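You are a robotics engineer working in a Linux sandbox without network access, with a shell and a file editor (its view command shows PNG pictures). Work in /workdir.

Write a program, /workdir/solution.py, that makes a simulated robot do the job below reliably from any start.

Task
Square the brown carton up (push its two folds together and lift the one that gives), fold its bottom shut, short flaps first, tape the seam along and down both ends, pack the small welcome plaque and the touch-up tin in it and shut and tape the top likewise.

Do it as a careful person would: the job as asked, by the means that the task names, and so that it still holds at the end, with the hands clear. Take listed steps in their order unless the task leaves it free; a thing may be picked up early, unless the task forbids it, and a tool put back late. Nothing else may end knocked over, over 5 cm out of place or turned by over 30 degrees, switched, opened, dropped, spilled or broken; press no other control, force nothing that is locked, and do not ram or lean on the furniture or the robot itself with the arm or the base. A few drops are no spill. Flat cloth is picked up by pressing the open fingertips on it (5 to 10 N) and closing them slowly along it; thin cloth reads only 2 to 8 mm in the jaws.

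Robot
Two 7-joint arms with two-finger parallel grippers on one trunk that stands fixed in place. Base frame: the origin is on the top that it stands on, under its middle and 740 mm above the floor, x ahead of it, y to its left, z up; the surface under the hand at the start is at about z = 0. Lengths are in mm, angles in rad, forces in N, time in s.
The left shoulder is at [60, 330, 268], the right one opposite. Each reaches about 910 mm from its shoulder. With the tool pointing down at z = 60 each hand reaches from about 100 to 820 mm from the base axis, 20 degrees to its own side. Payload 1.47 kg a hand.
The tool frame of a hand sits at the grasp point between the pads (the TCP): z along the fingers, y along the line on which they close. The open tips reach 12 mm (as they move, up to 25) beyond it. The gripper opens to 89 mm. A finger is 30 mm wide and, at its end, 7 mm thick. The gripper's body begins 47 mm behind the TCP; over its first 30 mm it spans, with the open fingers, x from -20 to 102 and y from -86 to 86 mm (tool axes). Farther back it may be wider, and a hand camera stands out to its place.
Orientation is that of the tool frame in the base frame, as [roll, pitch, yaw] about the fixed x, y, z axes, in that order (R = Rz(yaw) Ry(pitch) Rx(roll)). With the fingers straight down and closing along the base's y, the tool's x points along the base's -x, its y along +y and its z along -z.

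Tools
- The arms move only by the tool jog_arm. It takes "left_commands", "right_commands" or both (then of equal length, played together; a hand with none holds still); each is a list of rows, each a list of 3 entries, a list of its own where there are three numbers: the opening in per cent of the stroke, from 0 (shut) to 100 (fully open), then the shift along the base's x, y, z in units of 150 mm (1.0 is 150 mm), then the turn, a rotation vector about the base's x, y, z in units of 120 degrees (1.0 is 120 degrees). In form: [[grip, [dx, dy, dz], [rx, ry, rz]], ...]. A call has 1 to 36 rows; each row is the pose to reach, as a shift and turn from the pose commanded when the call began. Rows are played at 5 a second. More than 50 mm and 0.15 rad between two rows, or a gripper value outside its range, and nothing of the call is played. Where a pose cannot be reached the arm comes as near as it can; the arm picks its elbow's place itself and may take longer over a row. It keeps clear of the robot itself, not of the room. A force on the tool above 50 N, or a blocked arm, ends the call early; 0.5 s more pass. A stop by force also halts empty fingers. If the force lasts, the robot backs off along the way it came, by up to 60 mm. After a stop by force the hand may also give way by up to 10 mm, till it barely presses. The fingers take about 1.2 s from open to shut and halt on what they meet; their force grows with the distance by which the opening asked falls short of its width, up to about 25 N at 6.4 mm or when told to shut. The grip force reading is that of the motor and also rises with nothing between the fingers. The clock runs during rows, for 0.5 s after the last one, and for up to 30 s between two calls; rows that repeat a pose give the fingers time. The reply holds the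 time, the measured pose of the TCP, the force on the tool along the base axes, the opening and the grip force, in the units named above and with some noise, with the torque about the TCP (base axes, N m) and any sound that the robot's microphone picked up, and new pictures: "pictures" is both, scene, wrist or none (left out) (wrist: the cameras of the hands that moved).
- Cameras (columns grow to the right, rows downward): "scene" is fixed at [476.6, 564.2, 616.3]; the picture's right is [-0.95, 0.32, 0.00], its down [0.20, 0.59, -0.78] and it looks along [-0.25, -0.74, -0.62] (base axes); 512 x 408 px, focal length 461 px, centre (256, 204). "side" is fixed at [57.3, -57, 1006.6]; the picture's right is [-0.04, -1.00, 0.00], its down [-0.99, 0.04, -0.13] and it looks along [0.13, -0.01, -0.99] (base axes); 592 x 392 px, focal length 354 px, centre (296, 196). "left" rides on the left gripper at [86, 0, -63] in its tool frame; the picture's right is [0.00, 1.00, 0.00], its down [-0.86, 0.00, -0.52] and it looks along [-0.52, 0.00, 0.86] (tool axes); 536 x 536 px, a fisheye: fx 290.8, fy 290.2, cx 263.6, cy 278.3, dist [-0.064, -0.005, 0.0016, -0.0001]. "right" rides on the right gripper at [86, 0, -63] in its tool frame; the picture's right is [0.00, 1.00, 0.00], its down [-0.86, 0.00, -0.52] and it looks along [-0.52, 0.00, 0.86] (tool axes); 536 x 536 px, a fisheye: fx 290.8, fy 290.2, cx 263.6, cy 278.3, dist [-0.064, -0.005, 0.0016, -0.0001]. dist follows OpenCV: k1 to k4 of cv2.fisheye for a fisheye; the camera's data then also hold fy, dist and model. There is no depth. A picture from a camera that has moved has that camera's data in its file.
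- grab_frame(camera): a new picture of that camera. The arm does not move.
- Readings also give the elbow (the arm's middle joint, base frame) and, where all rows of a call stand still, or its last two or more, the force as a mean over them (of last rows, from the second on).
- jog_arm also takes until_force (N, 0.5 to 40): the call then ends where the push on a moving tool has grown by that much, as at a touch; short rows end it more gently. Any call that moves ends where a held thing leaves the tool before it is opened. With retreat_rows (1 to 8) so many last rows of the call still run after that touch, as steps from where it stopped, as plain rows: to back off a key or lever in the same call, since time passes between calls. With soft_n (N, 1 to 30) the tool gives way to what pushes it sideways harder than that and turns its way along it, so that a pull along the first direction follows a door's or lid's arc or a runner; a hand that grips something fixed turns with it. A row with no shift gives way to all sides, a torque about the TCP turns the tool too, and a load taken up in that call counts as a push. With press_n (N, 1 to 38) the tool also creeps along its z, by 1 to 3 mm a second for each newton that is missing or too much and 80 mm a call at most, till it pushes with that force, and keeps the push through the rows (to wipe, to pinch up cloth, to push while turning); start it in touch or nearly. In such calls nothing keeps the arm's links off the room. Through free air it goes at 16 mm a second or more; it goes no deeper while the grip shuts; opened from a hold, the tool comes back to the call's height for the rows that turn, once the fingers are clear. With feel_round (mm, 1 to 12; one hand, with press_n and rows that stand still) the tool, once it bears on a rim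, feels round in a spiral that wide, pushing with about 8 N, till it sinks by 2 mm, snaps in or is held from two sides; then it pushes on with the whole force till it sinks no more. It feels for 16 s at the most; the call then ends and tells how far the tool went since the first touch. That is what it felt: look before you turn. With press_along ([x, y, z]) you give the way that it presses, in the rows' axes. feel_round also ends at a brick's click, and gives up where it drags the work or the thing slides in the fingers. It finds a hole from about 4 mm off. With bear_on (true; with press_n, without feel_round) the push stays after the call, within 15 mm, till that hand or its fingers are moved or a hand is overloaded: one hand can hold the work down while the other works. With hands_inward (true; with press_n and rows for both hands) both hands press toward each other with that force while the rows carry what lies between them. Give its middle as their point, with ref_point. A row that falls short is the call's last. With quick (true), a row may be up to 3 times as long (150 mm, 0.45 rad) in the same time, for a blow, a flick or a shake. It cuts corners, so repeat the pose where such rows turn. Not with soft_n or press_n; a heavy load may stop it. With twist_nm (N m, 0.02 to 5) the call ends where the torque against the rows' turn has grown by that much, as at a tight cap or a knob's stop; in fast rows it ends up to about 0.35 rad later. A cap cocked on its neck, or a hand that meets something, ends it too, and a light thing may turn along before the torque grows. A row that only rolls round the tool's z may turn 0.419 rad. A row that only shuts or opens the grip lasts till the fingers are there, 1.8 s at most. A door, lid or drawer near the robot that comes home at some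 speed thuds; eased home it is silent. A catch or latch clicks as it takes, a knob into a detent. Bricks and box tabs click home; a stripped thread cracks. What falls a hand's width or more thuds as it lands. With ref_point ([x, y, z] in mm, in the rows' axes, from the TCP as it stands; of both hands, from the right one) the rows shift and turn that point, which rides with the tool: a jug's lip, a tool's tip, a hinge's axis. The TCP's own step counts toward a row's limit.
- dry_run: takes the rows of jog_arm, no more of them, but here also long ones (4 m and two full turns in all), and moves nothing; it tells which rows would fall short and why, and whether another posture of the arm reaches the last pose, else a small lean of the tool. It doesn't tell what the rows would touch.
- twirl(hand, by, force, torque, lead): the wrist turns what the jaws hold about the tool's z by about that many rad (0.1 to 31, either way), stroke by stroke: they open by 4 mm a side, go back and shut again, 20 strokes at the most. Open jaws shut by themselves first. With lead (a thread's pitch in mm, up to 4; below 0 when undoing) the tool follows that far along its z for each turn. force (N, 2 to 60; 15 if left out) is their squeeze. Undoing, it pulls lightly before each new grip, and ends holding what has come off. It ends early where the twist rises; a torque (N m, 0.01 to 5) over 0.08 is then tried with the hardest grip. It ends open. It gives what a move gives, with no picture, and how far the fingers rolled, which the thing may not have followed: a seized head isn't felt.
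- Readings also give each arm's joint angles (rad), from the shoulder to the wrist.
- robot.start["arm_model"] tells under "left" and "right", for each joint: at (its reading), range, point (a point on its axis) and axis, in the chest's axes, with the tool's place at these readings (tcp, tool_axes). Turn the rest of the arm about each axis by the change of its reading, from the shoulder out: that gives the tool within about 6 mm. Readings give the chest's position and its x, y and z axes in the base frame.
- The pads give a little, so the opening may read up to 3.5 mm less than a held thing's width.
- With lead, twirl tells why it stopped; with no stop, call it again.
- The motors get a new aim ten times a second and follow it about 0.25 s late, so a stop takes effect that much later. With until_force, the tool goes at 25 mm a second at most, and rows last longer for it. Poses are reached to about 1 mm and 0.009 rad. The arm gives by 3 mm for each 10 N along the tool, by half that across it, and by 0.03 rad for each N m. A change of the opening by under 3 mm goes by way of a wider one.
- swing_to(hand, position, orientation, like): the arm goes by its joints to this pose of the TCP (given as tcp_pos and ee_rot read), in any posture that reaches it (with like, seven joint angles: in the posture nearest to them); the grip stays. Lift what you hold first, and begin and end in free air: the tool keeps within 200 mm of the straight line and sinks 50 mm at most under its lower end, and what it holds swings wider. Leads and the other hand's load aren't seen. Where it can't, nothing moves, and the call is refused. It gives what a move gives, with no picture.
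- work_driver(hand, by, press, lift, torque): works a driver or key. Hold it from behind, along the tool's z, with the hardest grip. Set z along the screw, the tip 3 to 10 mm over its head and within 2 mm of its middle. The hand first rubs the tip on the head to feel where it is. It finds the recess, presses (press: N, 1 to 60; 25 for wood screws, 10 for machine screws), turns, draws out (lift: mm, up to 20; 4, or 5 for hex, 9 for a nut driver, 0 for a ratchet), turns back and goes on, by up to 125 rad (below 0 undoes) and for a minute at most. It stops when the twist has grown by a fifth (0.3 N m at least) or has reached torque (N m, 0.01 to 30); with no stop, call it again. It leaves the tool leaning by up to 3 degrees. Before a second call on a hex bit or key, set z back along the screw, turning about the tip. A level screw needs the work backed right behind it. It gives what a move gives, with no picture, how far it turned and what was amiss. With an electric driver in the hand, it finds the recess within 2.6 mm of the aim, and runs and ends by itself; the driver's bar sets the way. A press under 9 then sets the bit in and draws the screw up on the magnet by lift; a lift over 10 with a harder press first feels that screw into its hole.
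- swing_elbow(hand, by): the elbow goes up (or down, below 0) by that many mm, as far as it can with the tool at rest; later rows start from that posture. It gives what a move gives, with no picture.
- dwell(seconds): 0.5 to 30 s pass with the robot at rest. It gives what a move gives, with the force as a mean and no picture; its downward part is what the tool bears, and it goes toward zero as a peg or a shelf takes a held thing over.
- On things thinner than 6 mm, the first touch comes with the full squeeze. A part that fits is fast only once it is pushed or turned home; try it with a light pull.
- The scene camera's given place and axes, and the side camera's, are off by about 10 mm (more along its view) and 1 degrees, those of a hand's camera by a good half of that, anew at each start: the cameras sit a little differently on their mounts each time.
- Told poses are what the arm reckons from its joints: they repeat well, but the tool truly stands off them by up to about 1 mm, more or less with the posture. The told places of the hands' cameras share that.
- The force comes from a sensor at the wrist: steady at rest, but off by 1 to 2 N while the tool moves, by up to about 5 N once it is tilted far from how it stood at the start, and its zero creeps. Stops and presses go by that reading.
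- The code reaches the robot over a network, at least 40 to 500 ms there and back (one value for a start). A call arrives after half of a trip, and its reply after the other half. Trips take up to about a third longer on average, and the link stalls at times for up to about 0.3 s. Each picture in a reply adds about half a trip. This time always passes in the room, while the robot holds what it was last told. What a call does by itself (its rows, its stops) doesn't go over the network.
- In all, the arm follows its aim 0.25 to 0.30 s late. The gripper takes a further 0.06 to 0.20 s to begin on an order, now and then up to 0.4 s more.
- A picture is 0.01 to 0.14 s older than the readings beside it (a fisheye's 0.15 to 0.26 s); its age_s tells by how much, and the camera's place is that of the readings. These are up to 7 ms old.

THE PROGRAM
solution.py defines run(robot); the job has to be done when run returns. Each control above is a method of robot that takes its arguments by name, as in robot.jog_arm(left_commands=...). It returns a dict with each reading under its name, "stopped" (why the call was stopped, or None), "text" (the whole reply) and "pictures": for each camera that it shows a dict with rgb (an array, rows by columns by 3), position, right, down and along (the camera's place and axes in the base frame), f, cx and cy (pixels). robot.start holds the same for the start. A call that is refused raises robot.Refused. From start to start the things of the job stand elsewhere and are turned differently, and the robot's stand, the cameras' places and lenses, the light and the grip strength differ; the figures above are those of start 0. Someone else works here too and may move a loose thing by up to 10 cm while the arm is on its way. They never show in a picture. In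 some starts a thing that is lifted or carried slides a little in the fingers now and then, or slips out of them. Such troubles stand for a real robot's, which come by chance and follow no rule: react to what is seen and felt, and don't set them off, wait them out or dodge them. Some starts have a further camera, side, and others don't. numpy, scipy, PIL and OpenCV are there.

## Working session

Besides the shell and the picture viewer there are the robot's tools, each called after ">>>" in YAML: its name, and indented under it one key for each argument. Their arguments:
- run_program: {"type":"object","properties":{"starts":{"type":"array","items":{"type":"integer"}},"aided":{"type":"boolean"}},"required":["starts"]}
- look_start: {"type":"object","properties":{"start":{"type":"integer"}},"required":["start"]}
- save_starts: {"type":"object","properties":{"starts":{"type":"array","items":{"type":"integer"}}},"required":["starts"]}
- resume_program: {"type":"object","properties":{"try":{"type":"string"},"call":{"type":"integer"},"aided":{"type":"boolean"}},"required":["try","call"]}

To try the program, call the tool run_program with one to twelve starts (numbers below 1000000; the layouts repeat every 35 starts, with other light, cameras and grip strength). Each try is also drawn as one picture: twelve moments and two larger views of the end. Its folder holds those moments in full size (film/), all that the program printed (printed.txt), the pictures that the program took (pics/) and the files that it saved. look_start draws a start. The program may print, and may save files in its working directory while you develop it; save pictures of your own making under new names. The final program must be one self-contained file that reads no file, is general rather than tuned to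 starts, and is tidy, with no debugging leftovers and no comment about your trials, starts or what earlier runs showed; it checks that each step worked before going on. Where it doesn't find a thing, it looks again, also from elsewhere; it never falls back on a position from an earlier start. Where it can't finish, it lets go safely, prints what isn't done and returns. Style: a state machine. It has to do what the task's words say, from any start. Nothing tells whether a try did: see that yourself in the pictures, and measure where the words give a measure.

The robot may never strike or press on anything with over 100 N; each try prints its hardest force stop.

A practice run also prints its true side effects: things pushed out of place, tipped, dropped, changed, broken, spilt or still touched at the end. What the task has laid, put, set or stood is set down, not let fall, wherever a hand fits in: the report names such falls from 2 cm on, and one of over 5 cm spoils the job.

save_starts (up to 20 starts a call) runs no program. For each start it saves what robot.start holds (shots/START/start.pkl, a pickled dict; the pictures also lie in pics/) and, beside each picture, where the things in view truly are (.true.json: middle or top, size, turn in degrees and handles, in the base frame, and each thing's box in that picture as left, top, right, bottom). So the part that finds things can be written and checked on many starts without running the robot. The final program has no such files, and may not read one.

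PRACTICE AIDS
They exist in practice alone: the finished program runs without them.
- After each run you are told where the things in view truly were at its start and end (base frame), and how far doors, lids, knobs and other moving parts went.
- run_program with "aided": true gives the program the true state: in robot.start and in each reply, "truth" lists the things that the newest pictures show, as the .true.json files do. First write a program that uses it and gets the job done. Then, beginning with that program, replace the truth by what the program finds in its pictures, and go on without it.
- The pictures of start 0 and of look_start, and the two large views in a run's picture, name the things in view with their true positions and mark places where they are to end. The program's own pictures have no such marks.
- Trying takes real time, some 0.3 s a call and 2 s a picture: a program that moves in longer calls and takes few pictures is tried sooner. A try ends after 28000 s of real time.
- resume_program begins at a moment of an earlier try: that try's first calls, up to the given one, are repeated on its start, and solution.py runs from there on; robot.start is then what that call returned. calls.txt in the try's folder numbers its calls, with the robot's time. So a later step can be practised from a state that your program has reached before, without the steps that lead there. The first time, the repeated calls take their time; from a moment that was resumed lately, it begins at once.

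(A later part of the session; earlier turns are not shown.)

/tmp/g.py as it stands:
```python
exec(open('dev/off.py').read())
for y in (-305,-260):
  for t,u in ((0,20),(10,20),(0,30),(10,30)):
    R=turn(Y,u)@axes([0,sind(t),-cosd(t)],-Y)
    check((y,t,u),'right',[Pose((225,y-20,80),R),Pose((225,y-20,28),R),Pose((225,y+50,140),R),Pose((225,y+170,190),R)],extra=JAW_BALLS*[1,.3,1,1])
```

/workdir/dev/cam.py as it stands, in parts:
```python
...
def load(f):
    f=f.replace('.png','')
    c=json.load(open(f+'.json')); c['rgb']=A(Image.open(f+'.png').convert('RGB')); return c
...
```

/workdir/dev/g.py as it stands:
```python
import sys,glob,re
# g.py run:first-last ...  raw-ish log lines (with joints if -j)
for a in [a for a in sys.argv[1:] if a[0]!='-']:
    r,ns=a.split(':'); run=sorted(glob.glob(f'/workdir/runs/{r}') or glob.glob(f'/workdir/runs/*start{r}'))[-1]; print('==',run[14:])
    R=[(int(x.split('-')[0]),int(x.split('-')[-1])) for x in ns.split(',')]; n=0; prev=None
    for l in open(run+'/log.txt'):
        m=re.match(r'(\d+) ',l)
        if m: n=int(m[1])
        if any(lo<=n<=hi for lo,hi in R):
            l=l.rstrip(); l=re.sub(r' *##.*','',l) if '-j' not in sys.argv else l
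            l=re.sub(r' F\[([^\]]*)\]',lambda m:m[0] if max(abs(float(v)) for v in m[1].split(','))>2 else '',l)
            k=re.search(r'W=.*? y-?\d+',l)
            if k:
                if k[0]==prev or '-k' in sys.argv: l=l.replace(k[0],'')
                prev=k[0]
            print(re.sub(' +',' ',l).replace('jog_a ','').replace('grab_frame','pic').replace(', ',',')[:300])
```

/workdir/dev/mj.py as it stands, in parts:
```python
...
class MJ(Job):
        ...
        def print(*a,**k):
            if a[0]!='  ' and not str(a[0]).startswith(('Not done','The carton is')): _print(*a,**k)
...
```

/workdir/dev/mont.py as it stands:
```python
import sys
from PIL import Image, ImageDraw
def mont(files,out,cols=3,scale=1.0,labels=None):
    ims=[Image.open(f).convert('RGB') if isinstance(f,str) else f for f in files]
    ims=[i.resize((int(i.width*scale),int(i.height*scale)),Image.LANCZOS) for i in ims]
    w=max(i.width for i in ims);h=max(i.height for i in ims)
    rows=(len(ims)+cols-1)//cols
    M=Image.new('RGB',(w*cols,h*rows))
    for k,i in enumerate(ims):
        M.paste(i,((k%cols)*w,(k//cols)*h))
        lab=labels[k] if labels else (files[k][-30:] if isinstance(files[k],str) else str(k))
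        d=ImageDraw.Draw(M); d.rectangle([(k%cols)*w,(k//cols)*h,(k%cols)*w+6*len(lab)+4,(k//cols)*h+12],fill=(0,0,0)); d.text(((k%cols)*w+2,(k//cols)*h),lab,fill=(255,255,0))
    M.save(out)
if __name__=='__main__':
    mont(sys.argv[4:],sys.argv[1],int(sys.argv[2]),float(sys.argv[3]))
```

```bash
cd /workdir && cat src/60_square.py; grep -E 'SEE carton|TROUBLE' runs/055_start1081/log.txt | head -24 | cut -c1-100; python3 dev/g.py 1081:49-72 | cut -c1-200
```

```text
# ---------------------------------------------------------------- squaring the flat carton
# Written for a carton whose right fold gives; where the left one does, the hands swap roles.

def facing(flat):
    return 1 if cosd(flat.yaw) > 0 else -1


def squaring_place(flat):
    return Pose.flat(212, 22 * facing(flat), 90 - 90 * facing(flat))


def at_folds(flat, stop, lifter):
    """The poses of both hands, from those of the hand at the firm fold and the one that lifts."""
    if facing(flat) > 0:
        return {LEFT: flat @ stop, RIGHT: flat @ lifter}
    mirror = np.diag([-1, 1, 1])
    return {hand: flat @ Pose(mirror @ pose.p, mirror @ pose.R @ np.diag([1, -1, 1]))
            for hand, pose in ((RIGHT, stop), (LEFT, lifter))}


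def paths(pairs):
    return {hand: [pair[hand] for pair in pairs] for hand in HANDS}


def drag_flat(rig, flat, goal, check):
    """Slides the flat carton under the fingertips of both hands."""
    def hands(pose, lift=0):
        ahead = turn(Z, -facing(flat) * wrap(pose.yaw, 180))
        return at_folds(pose, on_tips(ahead @ turn(Y, 10) @ from_end(LEFT, 18), (35, 100, 1 + lift)),
                        on_tips(ahead @ turn(Y, 27) @ from_end(RIGHT, 16), (42, -65, 5.5 + lift)))

    goal = flat.toward(goal, 1 + 3.5 / max(flat.gap(goal) * vec(1, 80)))       # the card lags behind the fingers
    rig.set_grips(0, 0)
    rig.travel_both(paths([hands(flat, 80), hands(flat), hands(goal)]), [CARTON])
    check()
    need(rig.move_both(hands(flat, 18)) and rig.move_both(hands(flat), step=5)
         and rig.play(paths([hands(pose) for pose in line(flat, goal, 8, 0.04)])), "the flat carton is stuck")
    rig.move_both(hands(goal, 80))


def square_up(rig, flat, bias, check):
    """Pushes the folds together, lifts the one that gives and bends the creases past square.
    The lifting finger meets its fold `bias` higher than usual."""
    edge = vec(13, 44.4, 12)

    def stop(lean, height, y=120):
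        pose = placed(turn(Y, 16) @ from_end(LEFT, lean), (-15, 0, 24.2), (26, y, 0))
        return pose.shifted((height - pose.at(SHUT_TIPS)[:, 2].min()) * Z)

    def lifter(y, z):
        return placed(turn(X, 20) @ turn(Y, 14) @ axes(-Z, X), edge, (30, y, z))

    def rising(angle):
        diagonal = vec(0, -240 - 170 * cosd(angle), 170 * sind(angle))
        diagonal -= unit(diagonal) * np.interp(angle, (2, 2.5, 12, 20, 30, 45, 90), (0, 15, 14, 8, 4, 1, -3))
        _, y, z = turn(X, -np.interp(angle, (2, 12, 70, 104), (0, 2, 2, -0.5))) @ diagonal
        return at_folds(flat, stop(4 + 0.52 * max(0, angle - 40), stop_level), lifter(121 + y, lifter_level + z))

    def leaning(angle, lift=0):
        return lifter(-122 - 170 * cosd(angle), 170 * sind(angle) + np.interp(angle, (100, 140), (5, 8)) + lift)

    def squeeze():
        return (rig.force(LEFT) - rig.force(RIGHT))[1] / 2

    away = stop(37, 60, 290)
    course = [at_folds(flat, stop(4, 80, 134), lifter(-306, 80)), at_folds(flat, stop(4, 8, 134), lifter(-306, 12)),
              at_folds(flat, stop(4, 1), lifter(-240, 125)), at_folds(flat, stop(37, 1), leaning(100)),
              at_folds(flat, away, leaning(140))]
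    stop_hand, lifting_hand = course[0]
    rig.set_grips(*[100 * (hand == lifting_hand) for hand in HANDS])
    rig.travel_both(paths(course), [CARTON])
    check()
    rig.move_both(course[1], step=20)
    rig.move_both(at_folds(flat, stop(4, -2.5, 134), lifter(-306, 0)), step=3)
    stop_level = rig.pose(stop_hand).at(SHUT_TIPS)[:, 2].min() + 0.7
    lifter_level = rig.pose(lifting_hand).at(edge * (1, facing(flat), 1))[2] + 2.1 + bias
    need(stop_level < 3.5, "a finger came down on the carton")
    rig.move_both(at_folds(flat, stop(4, stop_level, 134), lifter(-306, lifter_level + 6)))
    slack = squeeze()
    rig.move_both(rising(2), step=4)
    for angles, least in (((2.1, 2.2, 2.3, 2.4, 2.5, 3, 3.5, 4, 5, 6), 4), (range(8, 21, 2), 2)):
        need(rig.play(paths([rising(angle) for angle in angles])) and squeeze() - slack > least,
             "a fold has slipped off its finger")
    need(rig.play(paths([rising(angle) for angle in range(23, 105, 3)])), "the carton does not open")
    rig.move_both(at_folds(flat, stop(37, 1, 124), leaning(107, -2)), step=3)
    rig.move_both(at_folds(flat, stop(37, 3, 135), leaning(107, -2)))
    rig.move_both(at_folds(flat, away, leaning(107, -2)))
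    bends = [leaning(angle) for angle in range(107, 138, 3)]
    bends += [leaning(angle, np.interp(angle, (90, 125), (3, 0))) for angle in range(137, 84, -4)]
    rig.play(paths([at_folds(flat, away, pose) for pose in bends]))
    rig.move_both(at_folds(flat, away, bends[-1].shifted((0, -30, 60))))


SEE carton [180. -55.  30.] match 0.96/709 6 err [ 0.7 -0.3] -0.1
SEE carton [180. -55.  30.] match 0.94/708 6 err [ 0.5 -0.5] -0.1
SEE carton [180. -55.  30.] match 0.99/216 2 err [ 0.4 -0.6] -0.1
SEE carton [211.  12.   8.] match 0.96/268 2 err [ 0.3 -0.7] 0.1
SEE carton [213.  14.   6.] match 0.94/267 2 err [ 0.2 -0.8] 0.1
SEE carton [213.  15.   5.] match 0.94/268 2 err [ 0.2 -1. ] 0.1
TROUBLE the flat carton does not follow the hands
SEE carton [215.  17.   4.] match 0.94/268 2 err [-0.1 -0.9] 0.1
SEE carton [216.  17.   4.] match 0.95/267 2 err [ 0.3 -0.9] 0.1
SEE carton [216.  18.   4.] match 0.95/268 2 err [ 0.5 -0.9] -0.1
SEE carton [216.  18.   4.] match 0.95/268 2 err [ 0.2 -1. ] 0.1
TROUBLE the flat carton does not follow the hands
SEE carton [216.  18.   4.] match 0.94/267 2 err [ 0.4 -0.8] 0.1
SEE carton [216.  18.   3.] match 0.94/268 2 err [-0.  -0.9] 0.0
SEE carton [216.  19.   3.] match 0.94/268 2 err [ 0.4 -0.9] -0.0
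SEE carton [216.  19.   3.] match 0.94/268 2 err [ 0.1 -1.1] 0.1
TROUBLE the flat carton does not follow the hands
SEE carton [216.  19.   3.] match 0.95/268 2 err [ 0.2 -1. ] 0.1
== 055_start1081
49 swing 113.3 L[159,42,109] w0 W=2 K[223,-128,7] p0 r0 y31
50 swing 115.2 R[256,-82,112] w0 
51 dwell 116.5 L[159,42,109] w0 R[256,-82,113] w0 
52 pic left
53 pic right
54 118.9 L[159,42,47] w0 R[256,-82,50] w0 
55 120.5 L[159,42,34] F[-4.2,4.8,19.7] w0 R[256,-82,38] F[-4.7,-3.0,17.3] w0 W=2 K[223,-128,7] p0 r-0 y31
56 124.1 L[249,115,34] F[-7.2,-2.3,16.1] w0 R[267,-34,38] F[3.7,-5.2,14.4] w0 W=2 K[222,-72,7] p0 r-0 y8
57 125.5 L[250,117,109] w0 R[260,-34,113] w0 W=2 K[222,-72,7] p-0 r0 y8
58 swing 127.4 L[260,150,400] w0 
59 swing 129.4 R[260,-150,400] w0 
60 dwell 130.7 L[260,150,400] w0 R[260,-150,400] w0 
61 pic left
62 pic right
SEE carton [211. 12. 8.] match 0.96/268 2 err [ 0.3 -0.7] 0.1
63 swing 133.4 L[231,109,109] w0 
64 swing 135.5 R[268,-39,113] w0 
65 dwell 136.7 L[231,109,109] w0 R[268,-39,112] w0 
66 pic left
67 pic right
68 138.9 L[231,109,47] w0 R[268,-39,50] w0 
69 140.6 L[231,109,34] F[-5.1,2.5,16.7] w0 R[268,-40,38] F[-3.8,-3.4,15.1] w0 W=2 K[222,-72,7] p0 r-0 y8
70 142.5 L[249,115,34] F[-9.2,-2.3,19.1] w0 R[265,-34,38] F[5.6,-3.6,12.7] w0 W=2 K[222,-69,7] p-0 r-0 y6
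71 144.0 L[250,117,109] w0 R[258,-34,112] w0 W=2 K[221,-69,7] p-0 r0 y6
72 swing 145.8 L[260,150,400] w0 
```

```bash
cd /workdir && cat src/40_view.py src/45_figures.py
```

```text
# ---------------------------------------------------------------- pictures

POSTS = np.array([(0, 0, z, 30) for z in range(120, 700, 35)] + [(0, 0, 25, 58), (0, 0, 70, 45)]
                 + [(x, 0, 90, 42) for x in (-80, -40, 0, 40)]
                 + [(60, y, z, 66 - z / 15) for y in (-330, 330) for z in range(0, 200, 40)], float)
MOUNT_DOUBT = vec(6, 6, 6, 0.01, 0.01, 0.01)        # how far a hand camera may sit off its told place


class View:
    """A hand camera's picture, with the balls of the robot that stand in it."""

    def __init__(self, picture, mount, balls):
        rgb = np.asarray(picture["rgb"], np.float32)
        self.mount, self.light = mount, np.log(cv2.GaussianBlur(rgb, (0, 0), 0.7) + 6)
        self.told = Pose(picture["position"], np.column_stack([picture[k] for k in ("right", "down", "along")]))
        self.centre, self.focal = vec(picture["cx"], picture["cy"]), vec(picture["f"], picture["fy"])
        self.bend = np.append(picture["dist"][::-1], 1)
        self.balls = balls[norm(balls[:, :3] - self.told.p) > balls[:, 3] + 15]

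    @property
    def pose(self):
        return self.told @ Pose(self.mount[:3], Rotation.from_rotvec(self.mount[3:]).as_matrix())

    def pixels(self, points):
        local = self.pose.inverse().at(points)
        aside = norm(local[..., :2]) + 1e-9
        angle = np.minimum(np.arctan2(aside, local[..., 2]), 1.6)
        return self.centre + self.focal * local[..., :2] * (angle * np.polyval(self.bend, angle ** 2) / aside)[..., None]

    def holds(self, pixels):
        size = vec(*self.light.shape[1::-1])
        return (np.abs(pixels - size / 2) < size / 2 - 4).all(-1) & (norm((pixels - self.centre) / self.focal) < 0.98)

    def sees(self, points):
        rays, centres = points - self.pose.p, self.balls[:, :3] - self.pose.p
        nearest = np.clip(unit(rays) @ centres.T, 0, norm(rays)[..., None])
        miss = norm(centres) ** 2 - 2 * nearest * (unit(rays) @ centres.T) + nearest ** 2
        return self.holds(self.pixels(points)) & (miss > self.balls[:, 3] ** 2).all(-1)

    def tint(self, colour, pixels):
        """How strongly these pixels show a colour, given as weights of log red, green and blue."""
        return ndimage.map_coordinates(self.light @ colour, np.moveaxis(pixels, -1, 0)[::-1], order=1, mode="nearest")


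def cuboid(corner, opposite):
    return np.stack(np.meshgrid(*zip(corner, opposite)), -1).reshape(-1, 3).astype(float)


def disc(x, y, z, radius):
    return np.array([(x + radius * cosd(a), y + radius * sind(a), z) for a in range(0, 360, 15)])


def bounds(parts):
    return np.vstack(parts).min(0), np.vstack(parts).max(0)


class Figure:
    """A thing as it shows: convex parts of one colour. Its values are x, y, yaw and those that
    `build` makes the parts from; `doubt` tells how far off each may be."""

    def __init__(self, colour, build, pose=Pose(), values=(), doubt=()):
        self.colour, self.build = colour, build
        self.values, self.doubt = vec(*pose.p[:2], pose.yaw, *values), vec(40, 40, 15, *doubt)
        self.match = self.seen = 0.0

    def placement(self, values):
        return Pose.flat(*values[:3])

    @property
    def pose(self):
        return self.placement(self.values)

    def corners(self, values):
        return self.placement(values).at(np.vstack(self.build(*values[3:])))

    def outline(self, view):
        """Visible points of the outline as weights of the corners, and their normals in the picture,
        a pixel long or, close by, as long as a mm and a half."""
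        corners = self.corners(self.values)
        rays = (corners - view.pose.p) @ axes(corners.mean(0) - view.pose.p, view.pose.R[:, 0])
        flat = (300 * rays[:, :2] / np.maximum(rays[:, 2:], 1)).astype(np.float32)
        firsts = np.cumsum([0] + [len(part) for part in self.build(*self.values[3:])])
        rims = [first + cv2.convexHull(flat[first:last], returnPoints=False)[:, 0]
                for first, last in zip(firsts, firsts[1:])]
        weights, tangents, pick = [], [], np.eye(len(corners))
        for rim in rims:
            for a, b in zip(rim, np.roll(rim, -1)):
                count = int(norm(flat[b] - flat[a]) / 6 + 0.8)
                for share in (np.arange(count) + 0.5) / max(count, 1):
                    weight = pick[a] + share * (pick[b] - pick[a])
                    x, y, depth = weight @ rays
                    beside = 300 * vec(x, y) / depth + 3 * unit(flat[b] - flat[a])[::-1] * (1, -1)
                    if all(cv2.pointPolygonTest(flat[other], beside, True) < -2 for other in rims):
                        weights.append(weight)
                        tangents.append(unit(corners[b] - corners[a]))
        weights = np.reshape(weights, (-1, len(corners)))
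        points = weights @ corners
        shown = view.sees(points)
        ahead = view.pixels(points + np.reshape(tangents, (-1, 3))) - view.pixels(points)
        normals = unit(ahead)[:, ::-1] * (1, -1) * np.maximum(1, 450 / norm(points - view.pose.p))[:, None]
        return weights[shown], normals[shown]


class HeldFigure(Figure):
    """A thing between the fingers. Its values are how far it has slid along the pads and turned in them."""

    def __init__(self, colour, build, grasp):
        super().__init__(colour, build)
        self.tool, self.grasp, self.doubt = Pose(), grasp, vec(15, 15, 20)

    def placement(self, values):
        return self.tool @ Pose((values[0], 0, values[1]), turn(Y, values[2])) @ self.grasp.inverse()


def find_edges(view, colour, pixels, normals, span):
    """How far along each normal the colour ends, and whether it does."""
    steps = np.arange(-span - 4, span + 4.1, 0.25)
    probes = pixels[:, None] + steps[:, None] * normals[:, None]
    fall = -14 * ndimage.gaussian_filter1d(view.tint(colour, probes), 4, order=1) * view.holds(probes)
    peak = (fall == ndimage.maximum_filter1d(fall, 9)) & (fall > 0.25) & (np.abs(steps) <= span)
    best = (peak * np.minimum(fall, 0.7) * np.exp(-0.7 * (steps / span) ** 2)).argmax(1)
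    return steps[best], peak.any(1)


def fit(figures, views, spans=(18, 10, 6, 4), mounts=()):
    """Moves the figures' outlines onto the edges in the views, correcting these camera mounts too."""
    unknowns = [(figure.values, figure.values.copy(), figure.doubt) for figure in figures]
    unknowns += [(mount, np.zeros(6), MOUNT_DOUBT) for mount in mounts]

    def outline_pixels():
        corners = {figure: figure.corners(figure.values) for figure in figures}
        return [view.pixels(weights @ corners[figure]) for figure, view, weights, _ in outlines]

    for span in spans:
        outlines = [(figure, view, *figure.outline(view)) for figure in figures for view in views]
        pixels = outline_pixels()
        offsets, found = map(np.concatenate, zip(*[find_edges(view, figure.colour, some, normals, span)
                                                   for (figure, view, _, normals), some in zip(outlines, pixels)]))
        pixels, normals, slopes = np.vstack(pixels), np.vstack([outline[3] for outline in outlines]), []
        for values, _, doubt in unknowns:
            for nudge in np.diag(doubt / 100):
                values += nudge
                slopes.append(100 * ((np.vstack(outline_pixels()) - pixels) * normals).sum(1) / norm(normals) ** 2)
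                values -= nudge
        slopes, left = np.array(slopes), offsets
        strain = np.concatenate([(values - expected) / doubt for values, expected, doubt in unknowns])
        for scale in np.geomspace(span, span / 5, 6):
            trust = 0.3 * found / (1 + (left / scale) ** 2)
            step = np.linalg.solve(slopes * trust @ slopes.T + np.eye(len(slopes)), slopes * trust @ offsets - strain)
            left = offsets - step @ slopes
        for values, _, doubt in unknowns:
            values += step[:len(values)] * doubt
            step = step[len(values):]
    for figure in figures:
        own = np.concatenate([np.full(len(weights), other is figure) for other, _, weights, _ in outlines])
        figure.seen = own.sum()
        figure.match = (own & found & (np.abs(left) < 2)).sum() / max(own.sum(), 1)


CELL = 4
GROUND = np.stack(np.meshgrid(np.arange(-360, 700, CELL), np.arange(-780, 780, CELL), [0], indexing="ij"), -1)[:, :, 0]


def search(figure, views, yaws, taken, count=5):
    """The likeliest poses of a low thing, from the views laid over each other on its top's level."""
    parts = figure.build(*figure.values[3:])
    points = GROUND + np.vstack(parts)[:, 2].max() * Z
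    shown = sights = np.zeros(points.shape[:2])
    for view in views:
        seen, tint = view.sees(points), view.tint(figure.colour, view.pixels(points))
        if seen.any():
            shown, sights = shown + seen * np.clip(tint - np.median(tint[seen]), 0, 1), sights + seen
    shown = np.float32(shown / (sights + 0.5))
    half, scores = int(norm(np.vstack(parts)[:, :2]).max() / CELL) + 8, []
    for yaw in yaws:
        inside = np.zeros((2 * half + 1,) * 2, np.float32)
        for part in parts:
            cells = np.round((part @ turn(Z, yaw).T)[:, 1::-1] / CELL + half).astype(np.int32)
            cv2.fillConvexPoly(inside, cv2.convexHull(cells), 1)
        around = np.float32(np.abs(ndimage.distance_transform_edt(1 - inside) - 3.5) < 2)
        scores.append(cv2.filter2D(shown, -1, inside / inside.sum() - around / around.sum()))
    best, poses = np.max(scores, 0), []
    for block in taken:
        best[block.distance(GROUND) < 15] = 0
    for _ in range(count):
        cell = np.unravel_index(best.argmax(), best.shape)
        if best[cell] > 0.12:
            poses.append(Pose.flat(*GROUND[cell][:2], yaws[np.argmax([score[cell] for score in scores])]))
            poses[-1].score = best[cell]  # DEV
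        best[norm(GROUND - GROUND[cell]) < 60] = 0
    return poses


# ---------------------------------------------------------------- how the things look
# Each colour is scaled so that the thing stands out from the table by about 1.

CARTON, PLAQUE, TIN, GUN = "carton", "plaque", "tin", "tape gun"
BROWN, RED, GREEN, DARK_GREEN = vec(2, 0, -2), vec(1.1, -1.6, 0.5), vec(-2.2, 3, -1.1), vec(-1.5, 2, -1)
ORANGE, GREY = vec(1, 1.5, -2.5), vec(1, 1, 1) / 3


def flat_parts():
    """The flat carton about the middle of the wall it lies on; the fold at y = -290 gives."""
    return [np.vstack([cuboid((-135, 117, 0), (135, 117, 7)), cuboid((-137, -288, 4.5), (137, -288, 12))])]


def plaque_parts(floor=0):
    return [cuboid((-93, -25, floor + 3), (93, 25, floor + 19))]


def tin_parts(floor=0):
    """The dab of paint on the lid."""
    return [disc(0, 0, floor + 46, 9.2)]


def hub_parts():
    return [disc(129.5, 26.3, 52.7, 36.6)]


def gun_parts():
    """The handle and the reel's hub."""
    return [cuboid((-58, -9.5, 14), (65, 9, 42))] + hub_parts()


def tube_parts(angle):
    """The opened carton lying on its side, its end walls risen by this angle."""
    wall = cuboid((-135, -121, 0), (135, 121, 0))
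    return [np.vstack([wall + (0, 85 * cosd(angle), 2), wall + (0, -85 * cosd(angle), 6 + 170 * sind(angle))])]


def box_figure(box, flaps):
    """The standing carton, which may be a little skew, with its upper flaps (left, right, far, near)
    folded by about these angles."""
    def parts(skew, *angles):
        built = [cuboid((-88.5, -123.5, 1), (88.5, 123.5, box.p[2] + 49))]
        for angle, hinge, half in zip(angles, ((0, 122, 46.5), (0, -122, 46.5), (87, 0, 50.5), (-87, 0, 50.5)),
                                      (83, 83, 119, 119)):
            outward = unit(hinge * vec(1, 1, 0))
            along, normal = flap_axes(outward, angle)
            built.append(hinge + box.p[2] * Z + cuboid((0, -half, -1.5), (86, half, 1.5))
                         @ np.array([along, np.cross(Z, outward), normal]))
        return [part + np.outer(part[:, 0], sind(skew) * Y) for part in built]

    return Figure(BROWN, parts, box, (0, *flaps), (2, 4, 4, 4, 4))


LOOKS = {CARTON: (BROWN, flat_parts, range(-90, 90, 5)), GUN: (RED, gun_parts, range(0, 360, 8)),
         PLAQUE: (DARK_GREEN, plaque_parts, range(0, 180, 8)), TIN: (GREEN, tin_parts, [0])}


def shows(figure, least=12):
    return figure.seen >= least and figure.match > 0.65


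def recognise(name, pose, views):
    """The thing's figure fitted near this pose, or None."""
    figure = Figure(*LOOKS[name][:2], pose)
    fit([figure], views)
    return figure if shows(figure, 8 if name == TIN else 25) else None


def find(name, views, taken):
    """The thing's figure wherever it lies on the table outside the blocks, or None."""
    colour, parts, yaws = LOOKS[name]
    for pose in search(Figure(GREEN if name == PLAQUE else colour, parts), views, yaws, taken):
        figure = recognise(name, pose, views)
        if figure and name == CARTON:
            turned = figure.pose @ Pose.flat(0, -170, 180)
            if slot_depth(turned, views) > slot_depth(figure.pose, views):
                figure = recognise(name, turned, views)
        if figure:
            return figure
    return None


def excess(colour, points, beside, views):
    """For each point, how much more of the colour it has than the places beside it; nan if unseen."""
    total = count = 0
    for view in views:
        trio = points + np.multiply.outer((0, 1, -1), beside)[:, None]
        seen, (here, *others) = view.sees(trio).all(0), view.tint(colour, view.pixels(trio))
        total, count = total + seen * (here - np.mean(others, 0)), count + seen
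    return np.where(count, total / np.maximum(count, 1), np.nan)


def slot_depth(flat, views):
    """How dark the slots between the upper flaps are where this pose has them."""
    slots = vec(-120, -100, -80, -60, 60, 80, 100, 120)[:, None] * X
    return max(np.nansum(excess(-GREY, flat.at(slots + (0, y, 12)), 12 * flat.R[:, 1], views))
               for y in range(-55, -44, 2))


def tape_share(box, views, ys, zs):
    """The share of these places round the carton's seam that is seen to bear tape."""
    places = box.at([(x, y, z) for x in (-9, 9) for y in ys for z in zs])
    tint = excess(ORANGE, places, 48 * box.R[:, 0], views)
    return (tint > 0.3).sum() / max(np.isfinite(tint).sum(), 1)
```

```bash
cd /workdir && for d in runs/05[45]_*; do echo ${d:14} $(grep -E 'SEE carton' $d/log.txt | sed 's/ match.*//; s/SEE carton//; s/\.//g' | tr -s ' ' | tail -n +3 | awk 'NR%2==1' | head -5); done; cat src/10_geometry.py | sed -n 1,119p
```

```text
1062 [ 148 -137 -0]
1063 [ 140 -143 12]
1064 [193 -87 10]
1065 [ 214 -178 -5]
1066 [135 75 167] [214 -19 180] [214 -18 180] [214 -17 180]
1067 [138 -81 -11]
1068 [ 148 -135 -0]
1069 [148 -85 -0]
1070 [ 131 -148 -0]
1071 [ 199 -175 -15]
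1072 [150 -55 -8]
1073 [ 220 -153 -24]
1074 [138 -58 -7]
1075 [ 167 -134 -16]
1076 [163 -37 -17]
1077 [154 76 173]
1078 [146 -72 10]
1079 [ 140 -134 10]
1080 [ 208 -228 1]
1081 [180 -55 30] [213 14 6] [215 17 4] [216 18 4] [216 18 4]
1082 [ 147 -136 -0]
1083 [ 170 -151 -3]
1084 [ 147 -136 -0]
1101 [137 76 167]
import contextlib
import itertools
import re

import cv2
import numpy as np
from scipy import ndimage, optimize
from scipy.spatial.transform import Rotation

X, Y, Z = np.eye(3)
HANDS = LEFT, RIGHT = "left", "right"
SIDE = {LEFT: 1, RIGHT: -1}
OTHER = {LEFT: RIGHT, RIGHT: LEFT}


class Trouble(Exception):
    """A step did not work."""


class NoWay(Trouble):
    """An arm cannot get somewhere."""


def need(condition, complaint):
    if not condition:
        raise Trouble(complaint)


# ---------------------------------------------------------------- geometry

def vec(*values):
    return np.array(values, float)


def norm(v):
    return np.linalg.norm(v, axis=-1)


def unit(v):
    v = np.asarray(v, float)
    return v / norm(v)[..., None]


def sind(degrees):
    return np.sin(np.radians(degrees))


def cosd(degrees):
    return np.cos(np.radians(degrees))


def wrap(degrees, period=360):
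    return (degrees + period / 2) % period - period / 2


def turn(axis, degrees):
    return Rotation.from_rotvec(unit(axis) * np.radians(degrees)).as_matrix()


def rotvec(matrix):
    return Rotation.from_matrix(matrix).as_rotvec()


def axes(z, x):
    """The orientation with this z whose x lies as near to the given x as it can."""
    z = unit(z)
    x = unit(np.asarray(x, float) - z * np.dot(x, z))
    return np.column_stack([x, np.cross(z, x), z])


class Pose:
    """A rigid placement; `a @ b` chains placements, `a.at(points)` maps points."""

    def __init__(self, p=(0, 0, 0), R=np.eye(3)):
        self.p, self.R = np.array(p, float), np.array(R, float)

    @staticmethod
    def flat(x, y, yaw=0.0, z=0.0):
        return Pose((x, y, z), turn(Z, yaw))

    @property
    def yaw(self):
        return np.degrees(np.arctan2(self.R[1, 0], self.R[0, 0]))

    def __matmul__(self, other):
        return Pose(self.at(other.p), self.R @ other.R)

    def at(self, points):
        return np.asarray(points, float) @ self.R.T + self.p

    def inverse(self):
        return Pose(-self.R.T @ self.p, self.R.T)

    def shifted(self, by):
        return Pose(self.p + by, self.R)

    def turned(self, R, about):
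        return Pose(about + R @ (self.p - about), R @ self.R)

    def gap(self, other):
        return norm(other.p - self.p), norm(rotvec(other.R @ self.R.T))

    def toward(self, other, share):
        part = Rotation.from_rotvec(share * rotvec(other.R @ self.R.T)).as_matrix()
        return Pose(self.p + share * (other.p - self.p), part @ self.R)


def line(start, end, step=35.0, step_turn=0.13):
    """Poses after `start` up to `end`, no farther apart than the steps."""
    way, angle = start.gap(end)
    count = int(max(1, np.ceil(way / step), np.ceil(angle / step_turn)))
    return [start.toward(end, k / count) for k in range(1, count + 1)]


def placed(R, local, where):
    """The pose of orientation R that brings its own point `local` to `where`."""
    return Pose(np.asarray(where, float) - R @ np.asarray(local, float), R)
```

```bash
cd /workdir && for d in runs/05[45]_*; do echo ${d:14} $(grep -E 'SEE carton' $d/log.txt | sed 's/ match.*//; s/SEE carton//; s/\.//g' | tr -s ' ' | tail -n +3 | head -4); done | paste - - ; cat src/61_turn.py src/62_flaps.py src/66_pack.py
```

```text
1062 [ 148 -137 -0] [213 21 -1]	1063 [ 140 -143 12] [211 16 1]
1064 [193 -87 10] [214 19 0]	1065 [ 214 -178 -5] [213 21 0]
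1066 [135 75 167] [214 -19 180] [214 -19 180] [214 -18 180]	1067 [138 -81 -11] [213 22 -1]
1068 [ 148 -135 -0] [213 19 -1]	1069 [148 -85 -0] [213 21 -1]
1070 [ 131 -148 -0] [214 19 -1]	1071 [ 199 -175 -15] [212 21 -1]
1072 [150 -55 -8] [213 22 -1]	1073 [ 220 -153 -24] [215 20 -1]
1074 [138 -58 -7] [212 21 -1]	1075 [ 167 -134 -16] [213 21 -1]
1076 [163 -37 -17] [211 21 -3]	1077 [154 76 173] [214 -20 180]
1078 [146 -72 10] [214 19 -0]	1079 [ 140 -134 10] [211 18 1]
1080 [ 208 -228 1] [215 19 0]	1081 [180 -55 30] [211 12 8] [213 14 6] [213 15 5]
1082 [ 147 -136 -0] [214 21 -0]	1083 [ 170 -151 -3] [213 21 -0]
1084 [ 147 -136 -0] [214 21 -0]	1101 [137 76 167] [213 -21 180]
# ---------------------------------------------------------------- turning the carton over
# A hold is (x, y, z, yaw, roll, lean, gap): the point between the hands and the carton's heading,
# how the hands are rolled about its length and lean on its ends, and their distance from those.

BENCH = 245                     # how far ahead both hands can roll freely
ON_FLAPS = 137                  # height of the carton's middle while it stands on open flaps
SQUEEZE = -3


def holding(hand, hold):
    x, y, z, yaw, roll, lean, gap = hold
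    R = turn(Y, roll) @ axes((0, -SIDE[hand] * cosd(lean), -sind(lean)), Z)
    return Pose.flat(x, y, yaw, z) @ placed(R, (0, 0, 23.2), SIDE[hand] * (124 + gap + 15 * abs(sind(lean))) * Y)


def carry(rig, holds, step, **options):
    way = []
    for start, end in zip(holds, holds[1:]):
        count = max(len(line(holding(hand, start), holding(hand, end), step, 0.1)) for hand in HANDS)
        way += list(np.linspace(start, end, count + 1)[1:])
    return rig.play({hand: [holding(hand, hold) for hold in way] for hand in HANDS}, **options)


def roll_carton(rig, places):
    """Takes the carton between the fingertips, carries it through these holds and lets go."""
    holds = [(*places[0], 42)] + [(*place, SQUEEZE) for place in places] + [(*places[-1], 25)]
    rig.set_grips(50, 50)
    rig.travel_both({hand: [holding(hand, hold) for hold in holds] for hand in HANDS}, [CARTON])
    before = rig.force(LEFT) - rig.force(RIGHT)
    held = carry(rig, holds[:2], 5, until_force=30) and (rig.force(LEFT) - rig.force(RIGHT) - before)[1] > 7
    if not held:
        carry(rig, holds[1::-1], 5)
    need(held, "the hands do not feel the carton between them")
    need(carry(rig, holds[1:-2], 20) and carry(rig, holds[-3:-1], 8), "the carton was stopped on its way")
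    carry(rig, holds[-2:], 5)


def stand_carton(rig, tube, side):
    """From lying on its side to standing bottom up; side 1: the bottom is the near end."""
    half, whole = ((270, -15), (315, -9)) if side > 0 else ((180, -3), (135, 10))
    roll_carton(rig, [(*tube.p, tube.yaw, 225, -15), (BENCH - 13 * side, 0, 175, 0, 225, -15),
                      (BENCH - 10 * side, 0, 190 - 10 * side, 0, *half), (BENCH, 0, 170, 0, *whole),
                      (BENCH, 0, ON_FLAPS, 0, *whole)])


def flip_carton(rig, box):
    """From bottom up to upright."""
    roll_carton(rig, [(*box.p[:2], 120, box.yaw, 235, -15), (BENCH, 0, 200, 0, 235, -15),
                      (BENCH + 10, 0, 220, 0, 190, -7.5), (BENCH + 10, 0, 220, 0, 145, 0),
                      (BENCH + 10, 0, 220, 0, 100, 7.5), (BENCH, 0, 200, 0, 55, 15),
                      (BENCH, 0, 100, 0, 55, 18), (BENCH, 0, 69, 0, 55, 18)])


# ---------------------------------------------------------------- folding the flaps
# The carton's frame: origin in its middle, y along the seam, z up.

LID = 52.5                      # height of the shut flaps over the middle
SHUT_TIPS = np.array([(x, y, 24.2) for x in (-15, 15) for y in (-6, 6)])


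def carton_block(box, top=137):
    return [Block((-89, -124, -140), (89, 124, top), box)]


def from_end(hand, lean, camera=1):
    """Fingers down and leaning in from the hand's own end; camera 1: outward, -1: inward."""
    return axes((0, -SIDE[hand] * sind(lean), -cosd(lean)), camera * SIDE[hand] * Y)


def on_tips(R, where):
    """The shut fingers with their lowest corner at this place."""
    return placed(R, SHUT_TIPS[(SHUT_TIPS @ R[2]).argmin()], where)


def flap_axes(outward, angle):
    """Along a flap folded by this angle, and its outer normal."""
    return Z * cosd(angle) - outward * sind(angle), outward * cosd(angle) + Z * sind(angle)


def on_flap(R, hinge, outward, angle, radius):
    """The shut fingertips touching the outside of a flap."""
    along, normal = flap_axes(outward, angle)
    tip = SHUT_TIPS.mean(0)
    stand_off = 2 - ((SHUT_TIPS - tip) @ R.T @ normal).min()
    return placed(R, tip, hinge + radius * along + stand_off * normal)


def slide_carton(rig, box, goal, top=137):
    """Takes the standing carton between the open hands, which squares it, and sets it at the goal."""
    def hands(pose, gap, lift=0):
        return {hand: pose @ placed(turn(Y, 32) @ from_end(hand, 28), (-15, 0, 12),
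                                    (0, SIDE[hand] * (124 + gap), 12 + lift)) for hand in HANDS}

    rig.set_grips(100, 100)
    rig.blocks[CARTON] = carton_block(box, top)
    course = [hands(box, 35, 70), hands(box, 25), hands(box, 0), hands(goal, 0), hands(goal, 35, 70)]
    rig.travel_both({hand: [poses[hand] for poses in course] for hand in HANDS}, [CARTON])
    need(rig.move_both(hands(box, 25), until_force=12) and rig.move_both(hands(box, -2.5), step=5),
         "the hands were stopped beside the carton")
    way = [hands(pose, -2.5, 2) for pose in line(box, goal, 7, 0.04)] + [hands(goal, -2.5)]
    arrived = rig.play({hand: [poses[hand] for poses in way] for hand in HANDS})
    need(arrived, "the carton was stopped on its way")
    rig.blocks[CARTON] = carton_block(goal, top)
    rig.move_both(hands(goal, 25), step=8)
    rig.move_both(hands(goal, 35, 70))


def fold_short_flaps(rig, box, deepest):
    """Folds both short flaps in at once, far past level, since they spring back."""
    def pushing(hand, angle):
        R = turn(Y, np.interp(angle, (0, 80), (8, 0))) @ from_end(hand, np.interp(angle, (100, 160), (15, 0)))
        return box @ on_flap(R, vec(0, 122 * SIDE[hand], 46.5), SIDE[hand] * Y, angle, 58)

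    def fold(angles, **options):
        return rig.play({hand: [pushing(hand, angle) for angle in angles] for hand in HANDS}, **options)

    rig.set_grips(0, 0)
    rig.blocks[CARTON] = carton_block(box)
    rig.travel_both({hand: [pushing(hand, -25).shifted(50 * Z)] + [pushing(hand, angle) for angle in (-25, 60, deepest)]
                     for hand in HANDS}, [CARTON])
    need(fold(range(-25, 16, 5), until_force=15) and fold(range(20, 106, 5)), "a short flap does not give")
    folded = fold(range(110, deepest + 1, 4), until_force=10)
    fold(range(110, 49, -10))
    rig.move_both({hand: pushing(hand, 50).shifted(80 * Z) for hand in HANDS})
    need(folded, "a short flap met something")


def fold_long_flaps(rig, box, far):
    """The left hand turns the far flap in, from the angle `far`, while the right one keeps the short flaps down.
    Still holding the carton by that flap, it lets the right one crease both flaps."""
    def pinching(angle, y=109):
        along, _ = flap_axes(X, angle)
        return box @ Pose(vec(87, y, 50.5) + 69 * along, axes(-Y * cosd(6) + along * sind(6), -along))

    def keeping(height):
        return box @ placed(axes(-Z, -X), (0, 0, 12), (-38, 0, height))

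    def pushing(side, angle):
        R = axes((0, sind(22), -cosd(22)), -Y)
        radius = np.interp(angle, (20, 70), (66, 56))
        return box @ on_flap(R, vec(87 * side, 10, 50.5), side * X, angle, radius)

    rig.set_grips(45, 100)
    rig.blocks[CARTON] = carton_block(box)
    rig.travel(LEFT, [pinching(far, 175), pinching(far), pinching(66), pinching(66, 175)],
               ignore=[CARTON], alone=True)
    over_near, over_far = pushing(-1, -15).shifted(50 * Z), pushing(1, 45).shifted(40 * Z)
    rig.travel(RIGHT, [keeping(175), keeping(44), keeping(175)], ignore=[CARTON], alone=True)
    need(rig.move(LEFT, pinching(far), until_force=10), "the hand was stopped at the long flap")
    rig.set_grip(LEFT, 0)
    need(rig.move(RIGHT, keeping(43), until_force=25), "the short flaps cannot be held down")
    need(rig.move(LEFT, *map(pinching, np.linspace(far + 2, 62, 21)), until_force=18), "a long flap jams")
    rig.move(RIGHT, keeping(175))
    rig.set_grip(RIGHT, 0)
    rig.travel(RIGHT, [over_near, pushing(-1, -15), pushing(-1, 90), over_far, pushing(1, 90)], ignore=[CARTON])
    rig.move(RIGHT, pushing(-1, -15))
    need(rig.move(RIGHT, *[pushing(-1, angle) for angle in range(-10, 61, 5)], until_force=18), "a long flap jams")
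    rig.move(RIGHT, *[pushing(-1, angle) for angle in (68, 76, 84, 89, 93, 93, 80, 65, 50, 35)], over_far)
    rig.move(RIGHT, pushing(1, 45), pushing(1, 55))
    rig.move_both({LEFT: pinching(66), RIGHT: pushing(1, 66)}, step=4)
    rig.move_both({LEFT: pinching(66), RIGHT: pushing(1, 70)}, step=1, grips={LEFT: 23})
    rig.move(LEFT, pinching(66, 175), step=12)
    rig.move(RIGHT, *[pushing(1, angle) for angle in (76, 84, 89, 93, 93, 80, 65, 50, 35)], over_far)
    rig.blocks[CARTON] = carton_block(box, 118)


# ---------------------------------------------------------------- packing

FLOOR = -44.5                   # height of the carton's floor over its middle


def set_inside(rig, hand, name, box, grasp, x):
    """Sets the held thing on the floor of the open carton; tells whether it got there."""
    def target(side):
        return box @ Pose((x, -8 * side, FLOOR + grasp.p[2]), axes(-Z, side * Y))

    side = (1, -1)[rig.travel(hand, *[[target(side).shifted(215 * Z), target(side)] for side in (1, -1)],
                              ignore=[CARTON])]
    need(holds(rig, hand, name), f"the {name} has slipped out of the hand")
    inside = lower(rig, hand, target(side), 205) < 15
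    need(holds(rig, hand, name), f"the {name} has slipped out of the hand")
    if inside:
        let_go(rig, hand, name, 9)
    rig.move(hand, target(side).shifted(215 * Z), step=20)
    return inside


def push_plaque_aside(rig, hand, box):
    """Slides the plaque to the wall at the carton's -x, which frees the middle of the floor."""
    def finger(side, x, lean, height):
        return box @ placed(turn(Y, lean) @ axes(-Z, side * Y), (0, 0, 24.2), (x, -8 * side, FLOOR + height))

    def course(side):
        return [finger(side, 47, -16, 215), finger(side, 47, -16, 7), finger(side, -17, 5, 7),
                finger(side, -10, 5, 12), finger(side, -8, 5, 215)]

    rig.set_grip(hand, 0)
    poses = course((1, -1)[rig.travel(hand, course(1), course(-1), ignore=[CARTON])])
    down = rig.move(hand, poses[1], until_force=5)
    rig.move(hand, *(poses[2:4] if down else poses[:1]), step=6)
    rig.move(hand, poses[4], step=20)
    need(down, "the finger does not get down beside the plaque")
```

```bash
cd /workdir && cat dev/w.py; ls runs/055_start1076 | grep view_2[4-6] | tr '\n' ' '; python3 - <<'E'
import pickle,cv2,numpy as np,glob
ims=[]
for f in sorted(glob.glob('runs/055_start1076/view_2[4-6]*.pkl')):
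    c,p,m,b,t,h=pickle.load(open(f,'rb'))
    g=[x for x in t or [] if 'gun' in x['name']]
    if c=='right' and g:
        print(f[-12:],{k:v for k,v in g[0].items()})
        ims.append(cv2.imdecode(p['rgb'],1)[...,::-1])
a=cv2.imread('runs/055_start1076/film/11_851s.png'); a=cv2.resize(a,(536*a.shape[1]//a.shape[0],536))
cv2.imwrite('/tmp/a.png',np.hstack([a]+ims[:2]))
E
```

```text
import sys,glob; sys.path.insert(0,'/workdir/dev')
from mont import *; import pickle,cv2,numpy as np
# w.py cols scale run:n,n,n ...   (overlay if there is one, else the raw view)
ims=[];lab=[]
for a in sys.argv[3:]:
    r,ns=a.split(':'); run=sorted(glob.glob(f'/workdir/runs/{r}') or glob.glob(f'/workdir/runs/*start{r}'))[-1]
    for n in ns.split(','):
        f=glob.glob(f'{run}/see_{int(n.rstrip("r")):03d}*')
        if f and n[-1]!='r':
            im=Image.open(f[0]); new=[im.crop((x,0,x+536,536)) for x in range(0,im.width,536)]
        else: new=[Image.fromarray((255*(cv2.imdecode(pickle.load(open(f'{run}/view_{int(n.rstrip("r")):03d}.pkl','rb'))[1]['rgb'],1)/255)**.75).astype(np.uint8))]
        ims+=new; lab+=[f'{r}:{n}']*len(new)
mont(ims,'/tmp/a.png',int(sys.argv[1]),float(sys.argv[2]),lab)
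view_242.pkl view_243.pkl view_247.pkl view_248.pkl view_252.pkl view_253.pkl view_257.pkl view_258.pkl view_262.pkl view_263.pkl view_267.pkl view_268.pkl view_243.pkl {'name': 'red tape gun', 'centre': [186.0, -328.0, 87.0], 'size': [307.0, 125.0, 58.0], 'yaw': -84.0, 'tilt': 90, 'foot_top_z': [-69.0, 243.0], 'handles': [[181.0, -279.0, 168.0]]}
view_248.pkl {'name': 'red tape gun', 'centre': [186.0, -328.0, 87.0], 'size': [307.0, 125.0, 58.0], 'yaw': -84.0, 'tilt': 90, 'foot_top_z': [-69.0, 243.0], 'handles': [[181.0, -279.0, 168.0]]}
view_253.pkl {'name': 'red tape gun', 'centre': [186.0, -328.0, 87.0], 'size': [307.0, 125.0, 58.0], 'yaw': -84.0, 'tilt': 90, 'foot_top_z': [-69.0, 243.0], 'handles': [[181.0, -279.0, 168.0]]}
view_258.pkl {'name': 'red tape gun', 'centre': [186.0, -328.0, 87.0], 'size': [307.0, 125.0, 58.0], 'yaw': -84.0, 'tilt': 90, 'foot_top_z': [-69.0, 243.0], 'handles': [[181.0, -279.0, 168.0]]}
view_263.pkl {'name': 'red tape gun', 'centre': [186.0, -328.0, 87.0], 'size': [307.0, 125.0, 58.0], 'yaw': -84.0, 'tilt': 90, 'foot_top_z': [-69.0, 243.0], 'handles': [[181.0, -279.0, 168.0]]}
view_268.pkl {'name': 'red tape gun', 'centre': [186.0, -328.0, 87.0], 'size': [307.0, 125.0, 58.0], 'yaw': -84.0, 'tilt': 90, 'foot_top_z': [-69.0, 243.0], 'handles': [[181.0, -279.0, 168.0]]}
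```

View /tmp/a.png

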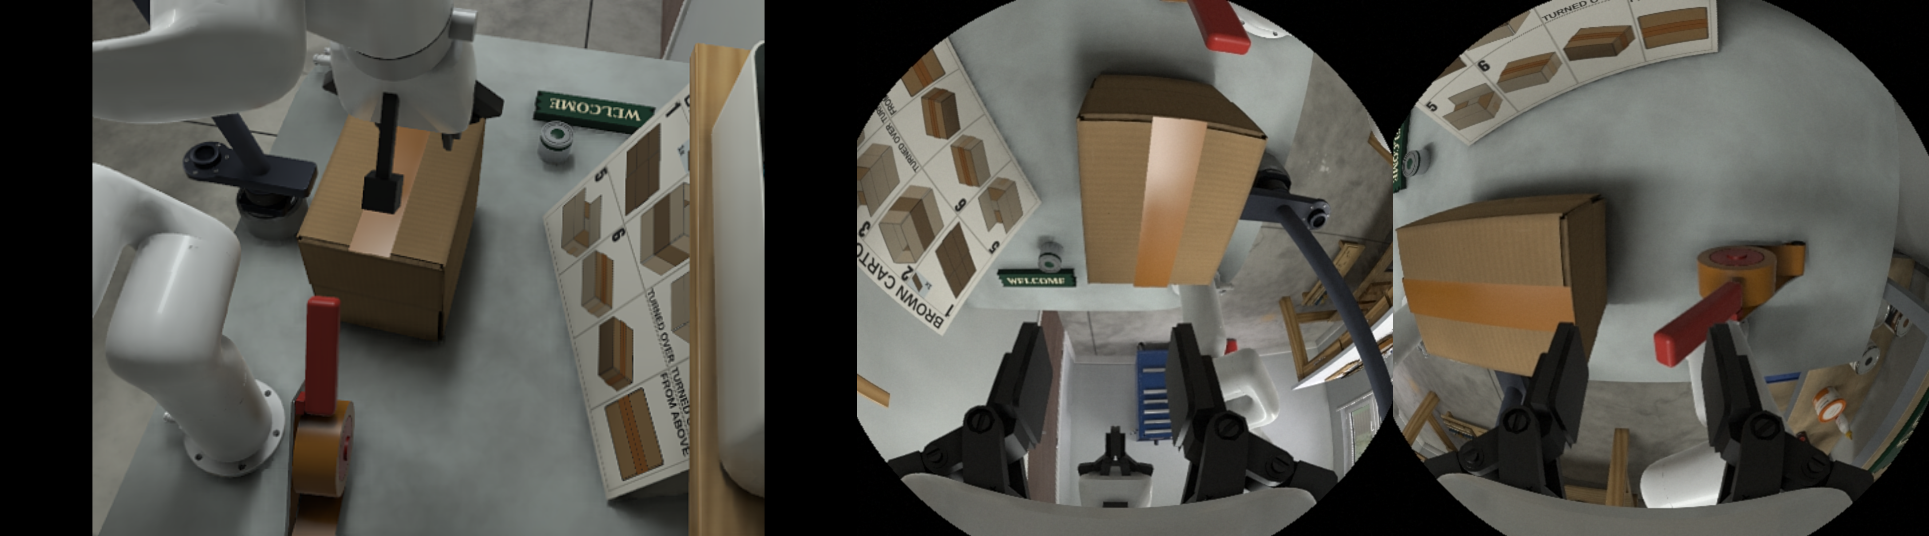

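```bash
cd /workdir && grep -E '^(293|294) ' runs/055_start1082/log.txt | sed 's/.*##//'; for s in 1083 1084 1078; do awk '/STATE pack_plaque/,/STATE fold_short/' runs/055_start$s/log.txt | grep -E 'swing.* w5[12]' | sed 's/F\[[^]]*\]//; s/W=.*##//' | cut -c1-120; done; ls runs/055_start1082/film; python3 dev/w.py 3 0.9 1082:289r,298r,285r
```

```text
 [0.07, -0.077, -0.007, 2.447, 0.002, 0.775, 0.066] [-0.01, 0.02, 0.0]
 [0.442, -0.66, -0.23, 2.429, -0.143, 1.361, -0.222] [-0.03, 0.0, 0.02]
290 swing 593.4 L[396,299,230]  w52  [0.307, -0.459, -0.192, 2.464, -0.091, 1.133, -0.258] [-0.04, 0.09, 0.01]
291 swing 594.7 L[354,135,266]  w52  [0.553, -0.421, 0.028, 2.34, 0.012, 1.22, -0.354] [-0.05, 0.14, 0.02]
292 swing 596.3 L[246,8,249]  w52  [0.986, -0.344, 0.054, 2.325, 0.019, 1.157, -0.539] [-0.07, 0.12, 0.01]
299 swing 575.9 L[459,304,226]  w52  [0.066, -0.23, -0.003, 2.292, 0.002, 1.077, 0.061] [-0.09, -0.12, -0.01]
300 swing 577.3 L[332,156,281]  w52  [0.588, -0.534, -0.016, 2.381, -0.005, 1.295, -0.162] [-0.13, -0.13, -0.01]
301 swing 579.5 L[246,7,249]  w52  [0.986, -0.342, 0.054, 2.323, 0.021, 1.157, -0.541] [-0.08, -0.12, -0.01]
325 swing 638.8 L[400,211,325]  w51  [0.168, -0.407, 0.138, 2.155, 0.056, 1.389, 1.85] [-0.03, -0.14, -0.01]
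326 swing 640.7 L[249,-10,267]  w51  [0.935, -0.295, 0.113, 2.229, 0.035, 1.206, 2.599] [-0.12, -0.19, -0.01]
293 swing 614.9 L[460,305,226]  w52  [0.08, -0.225, -0.016, 2.285, -0.005, 1.08, 0.068] [-0.05, -0.05, -0.02]
294 swing 617.4 L[270,93,329]  w52  [0.721, -0.552, 0.093, 2.255, 0.049, 1.44, -0.51] [-0.06, -0.03, -0.01]
295 swing 619.6 L[248,7,249]  w52  [1.042, -0.335, 0.002, 2.316, 0.0, 1.161, -0.522] [-0.08, -0.02, 0.0]
319 swing 682.4 L[400,211,324]  w51  [0.168, -0.407, 0.136, 2.161, 0.056, 1.384, 1.855] [-0.03, -0.01, -0.01]
00_0s.png
01_43s.png
02_67s.png
03_102s.png
04_148s.png
05_210s.png
06_268s.png
07_378s.png
08_523s.png
09_685s.png
10_759s.png
11_884s.png
```

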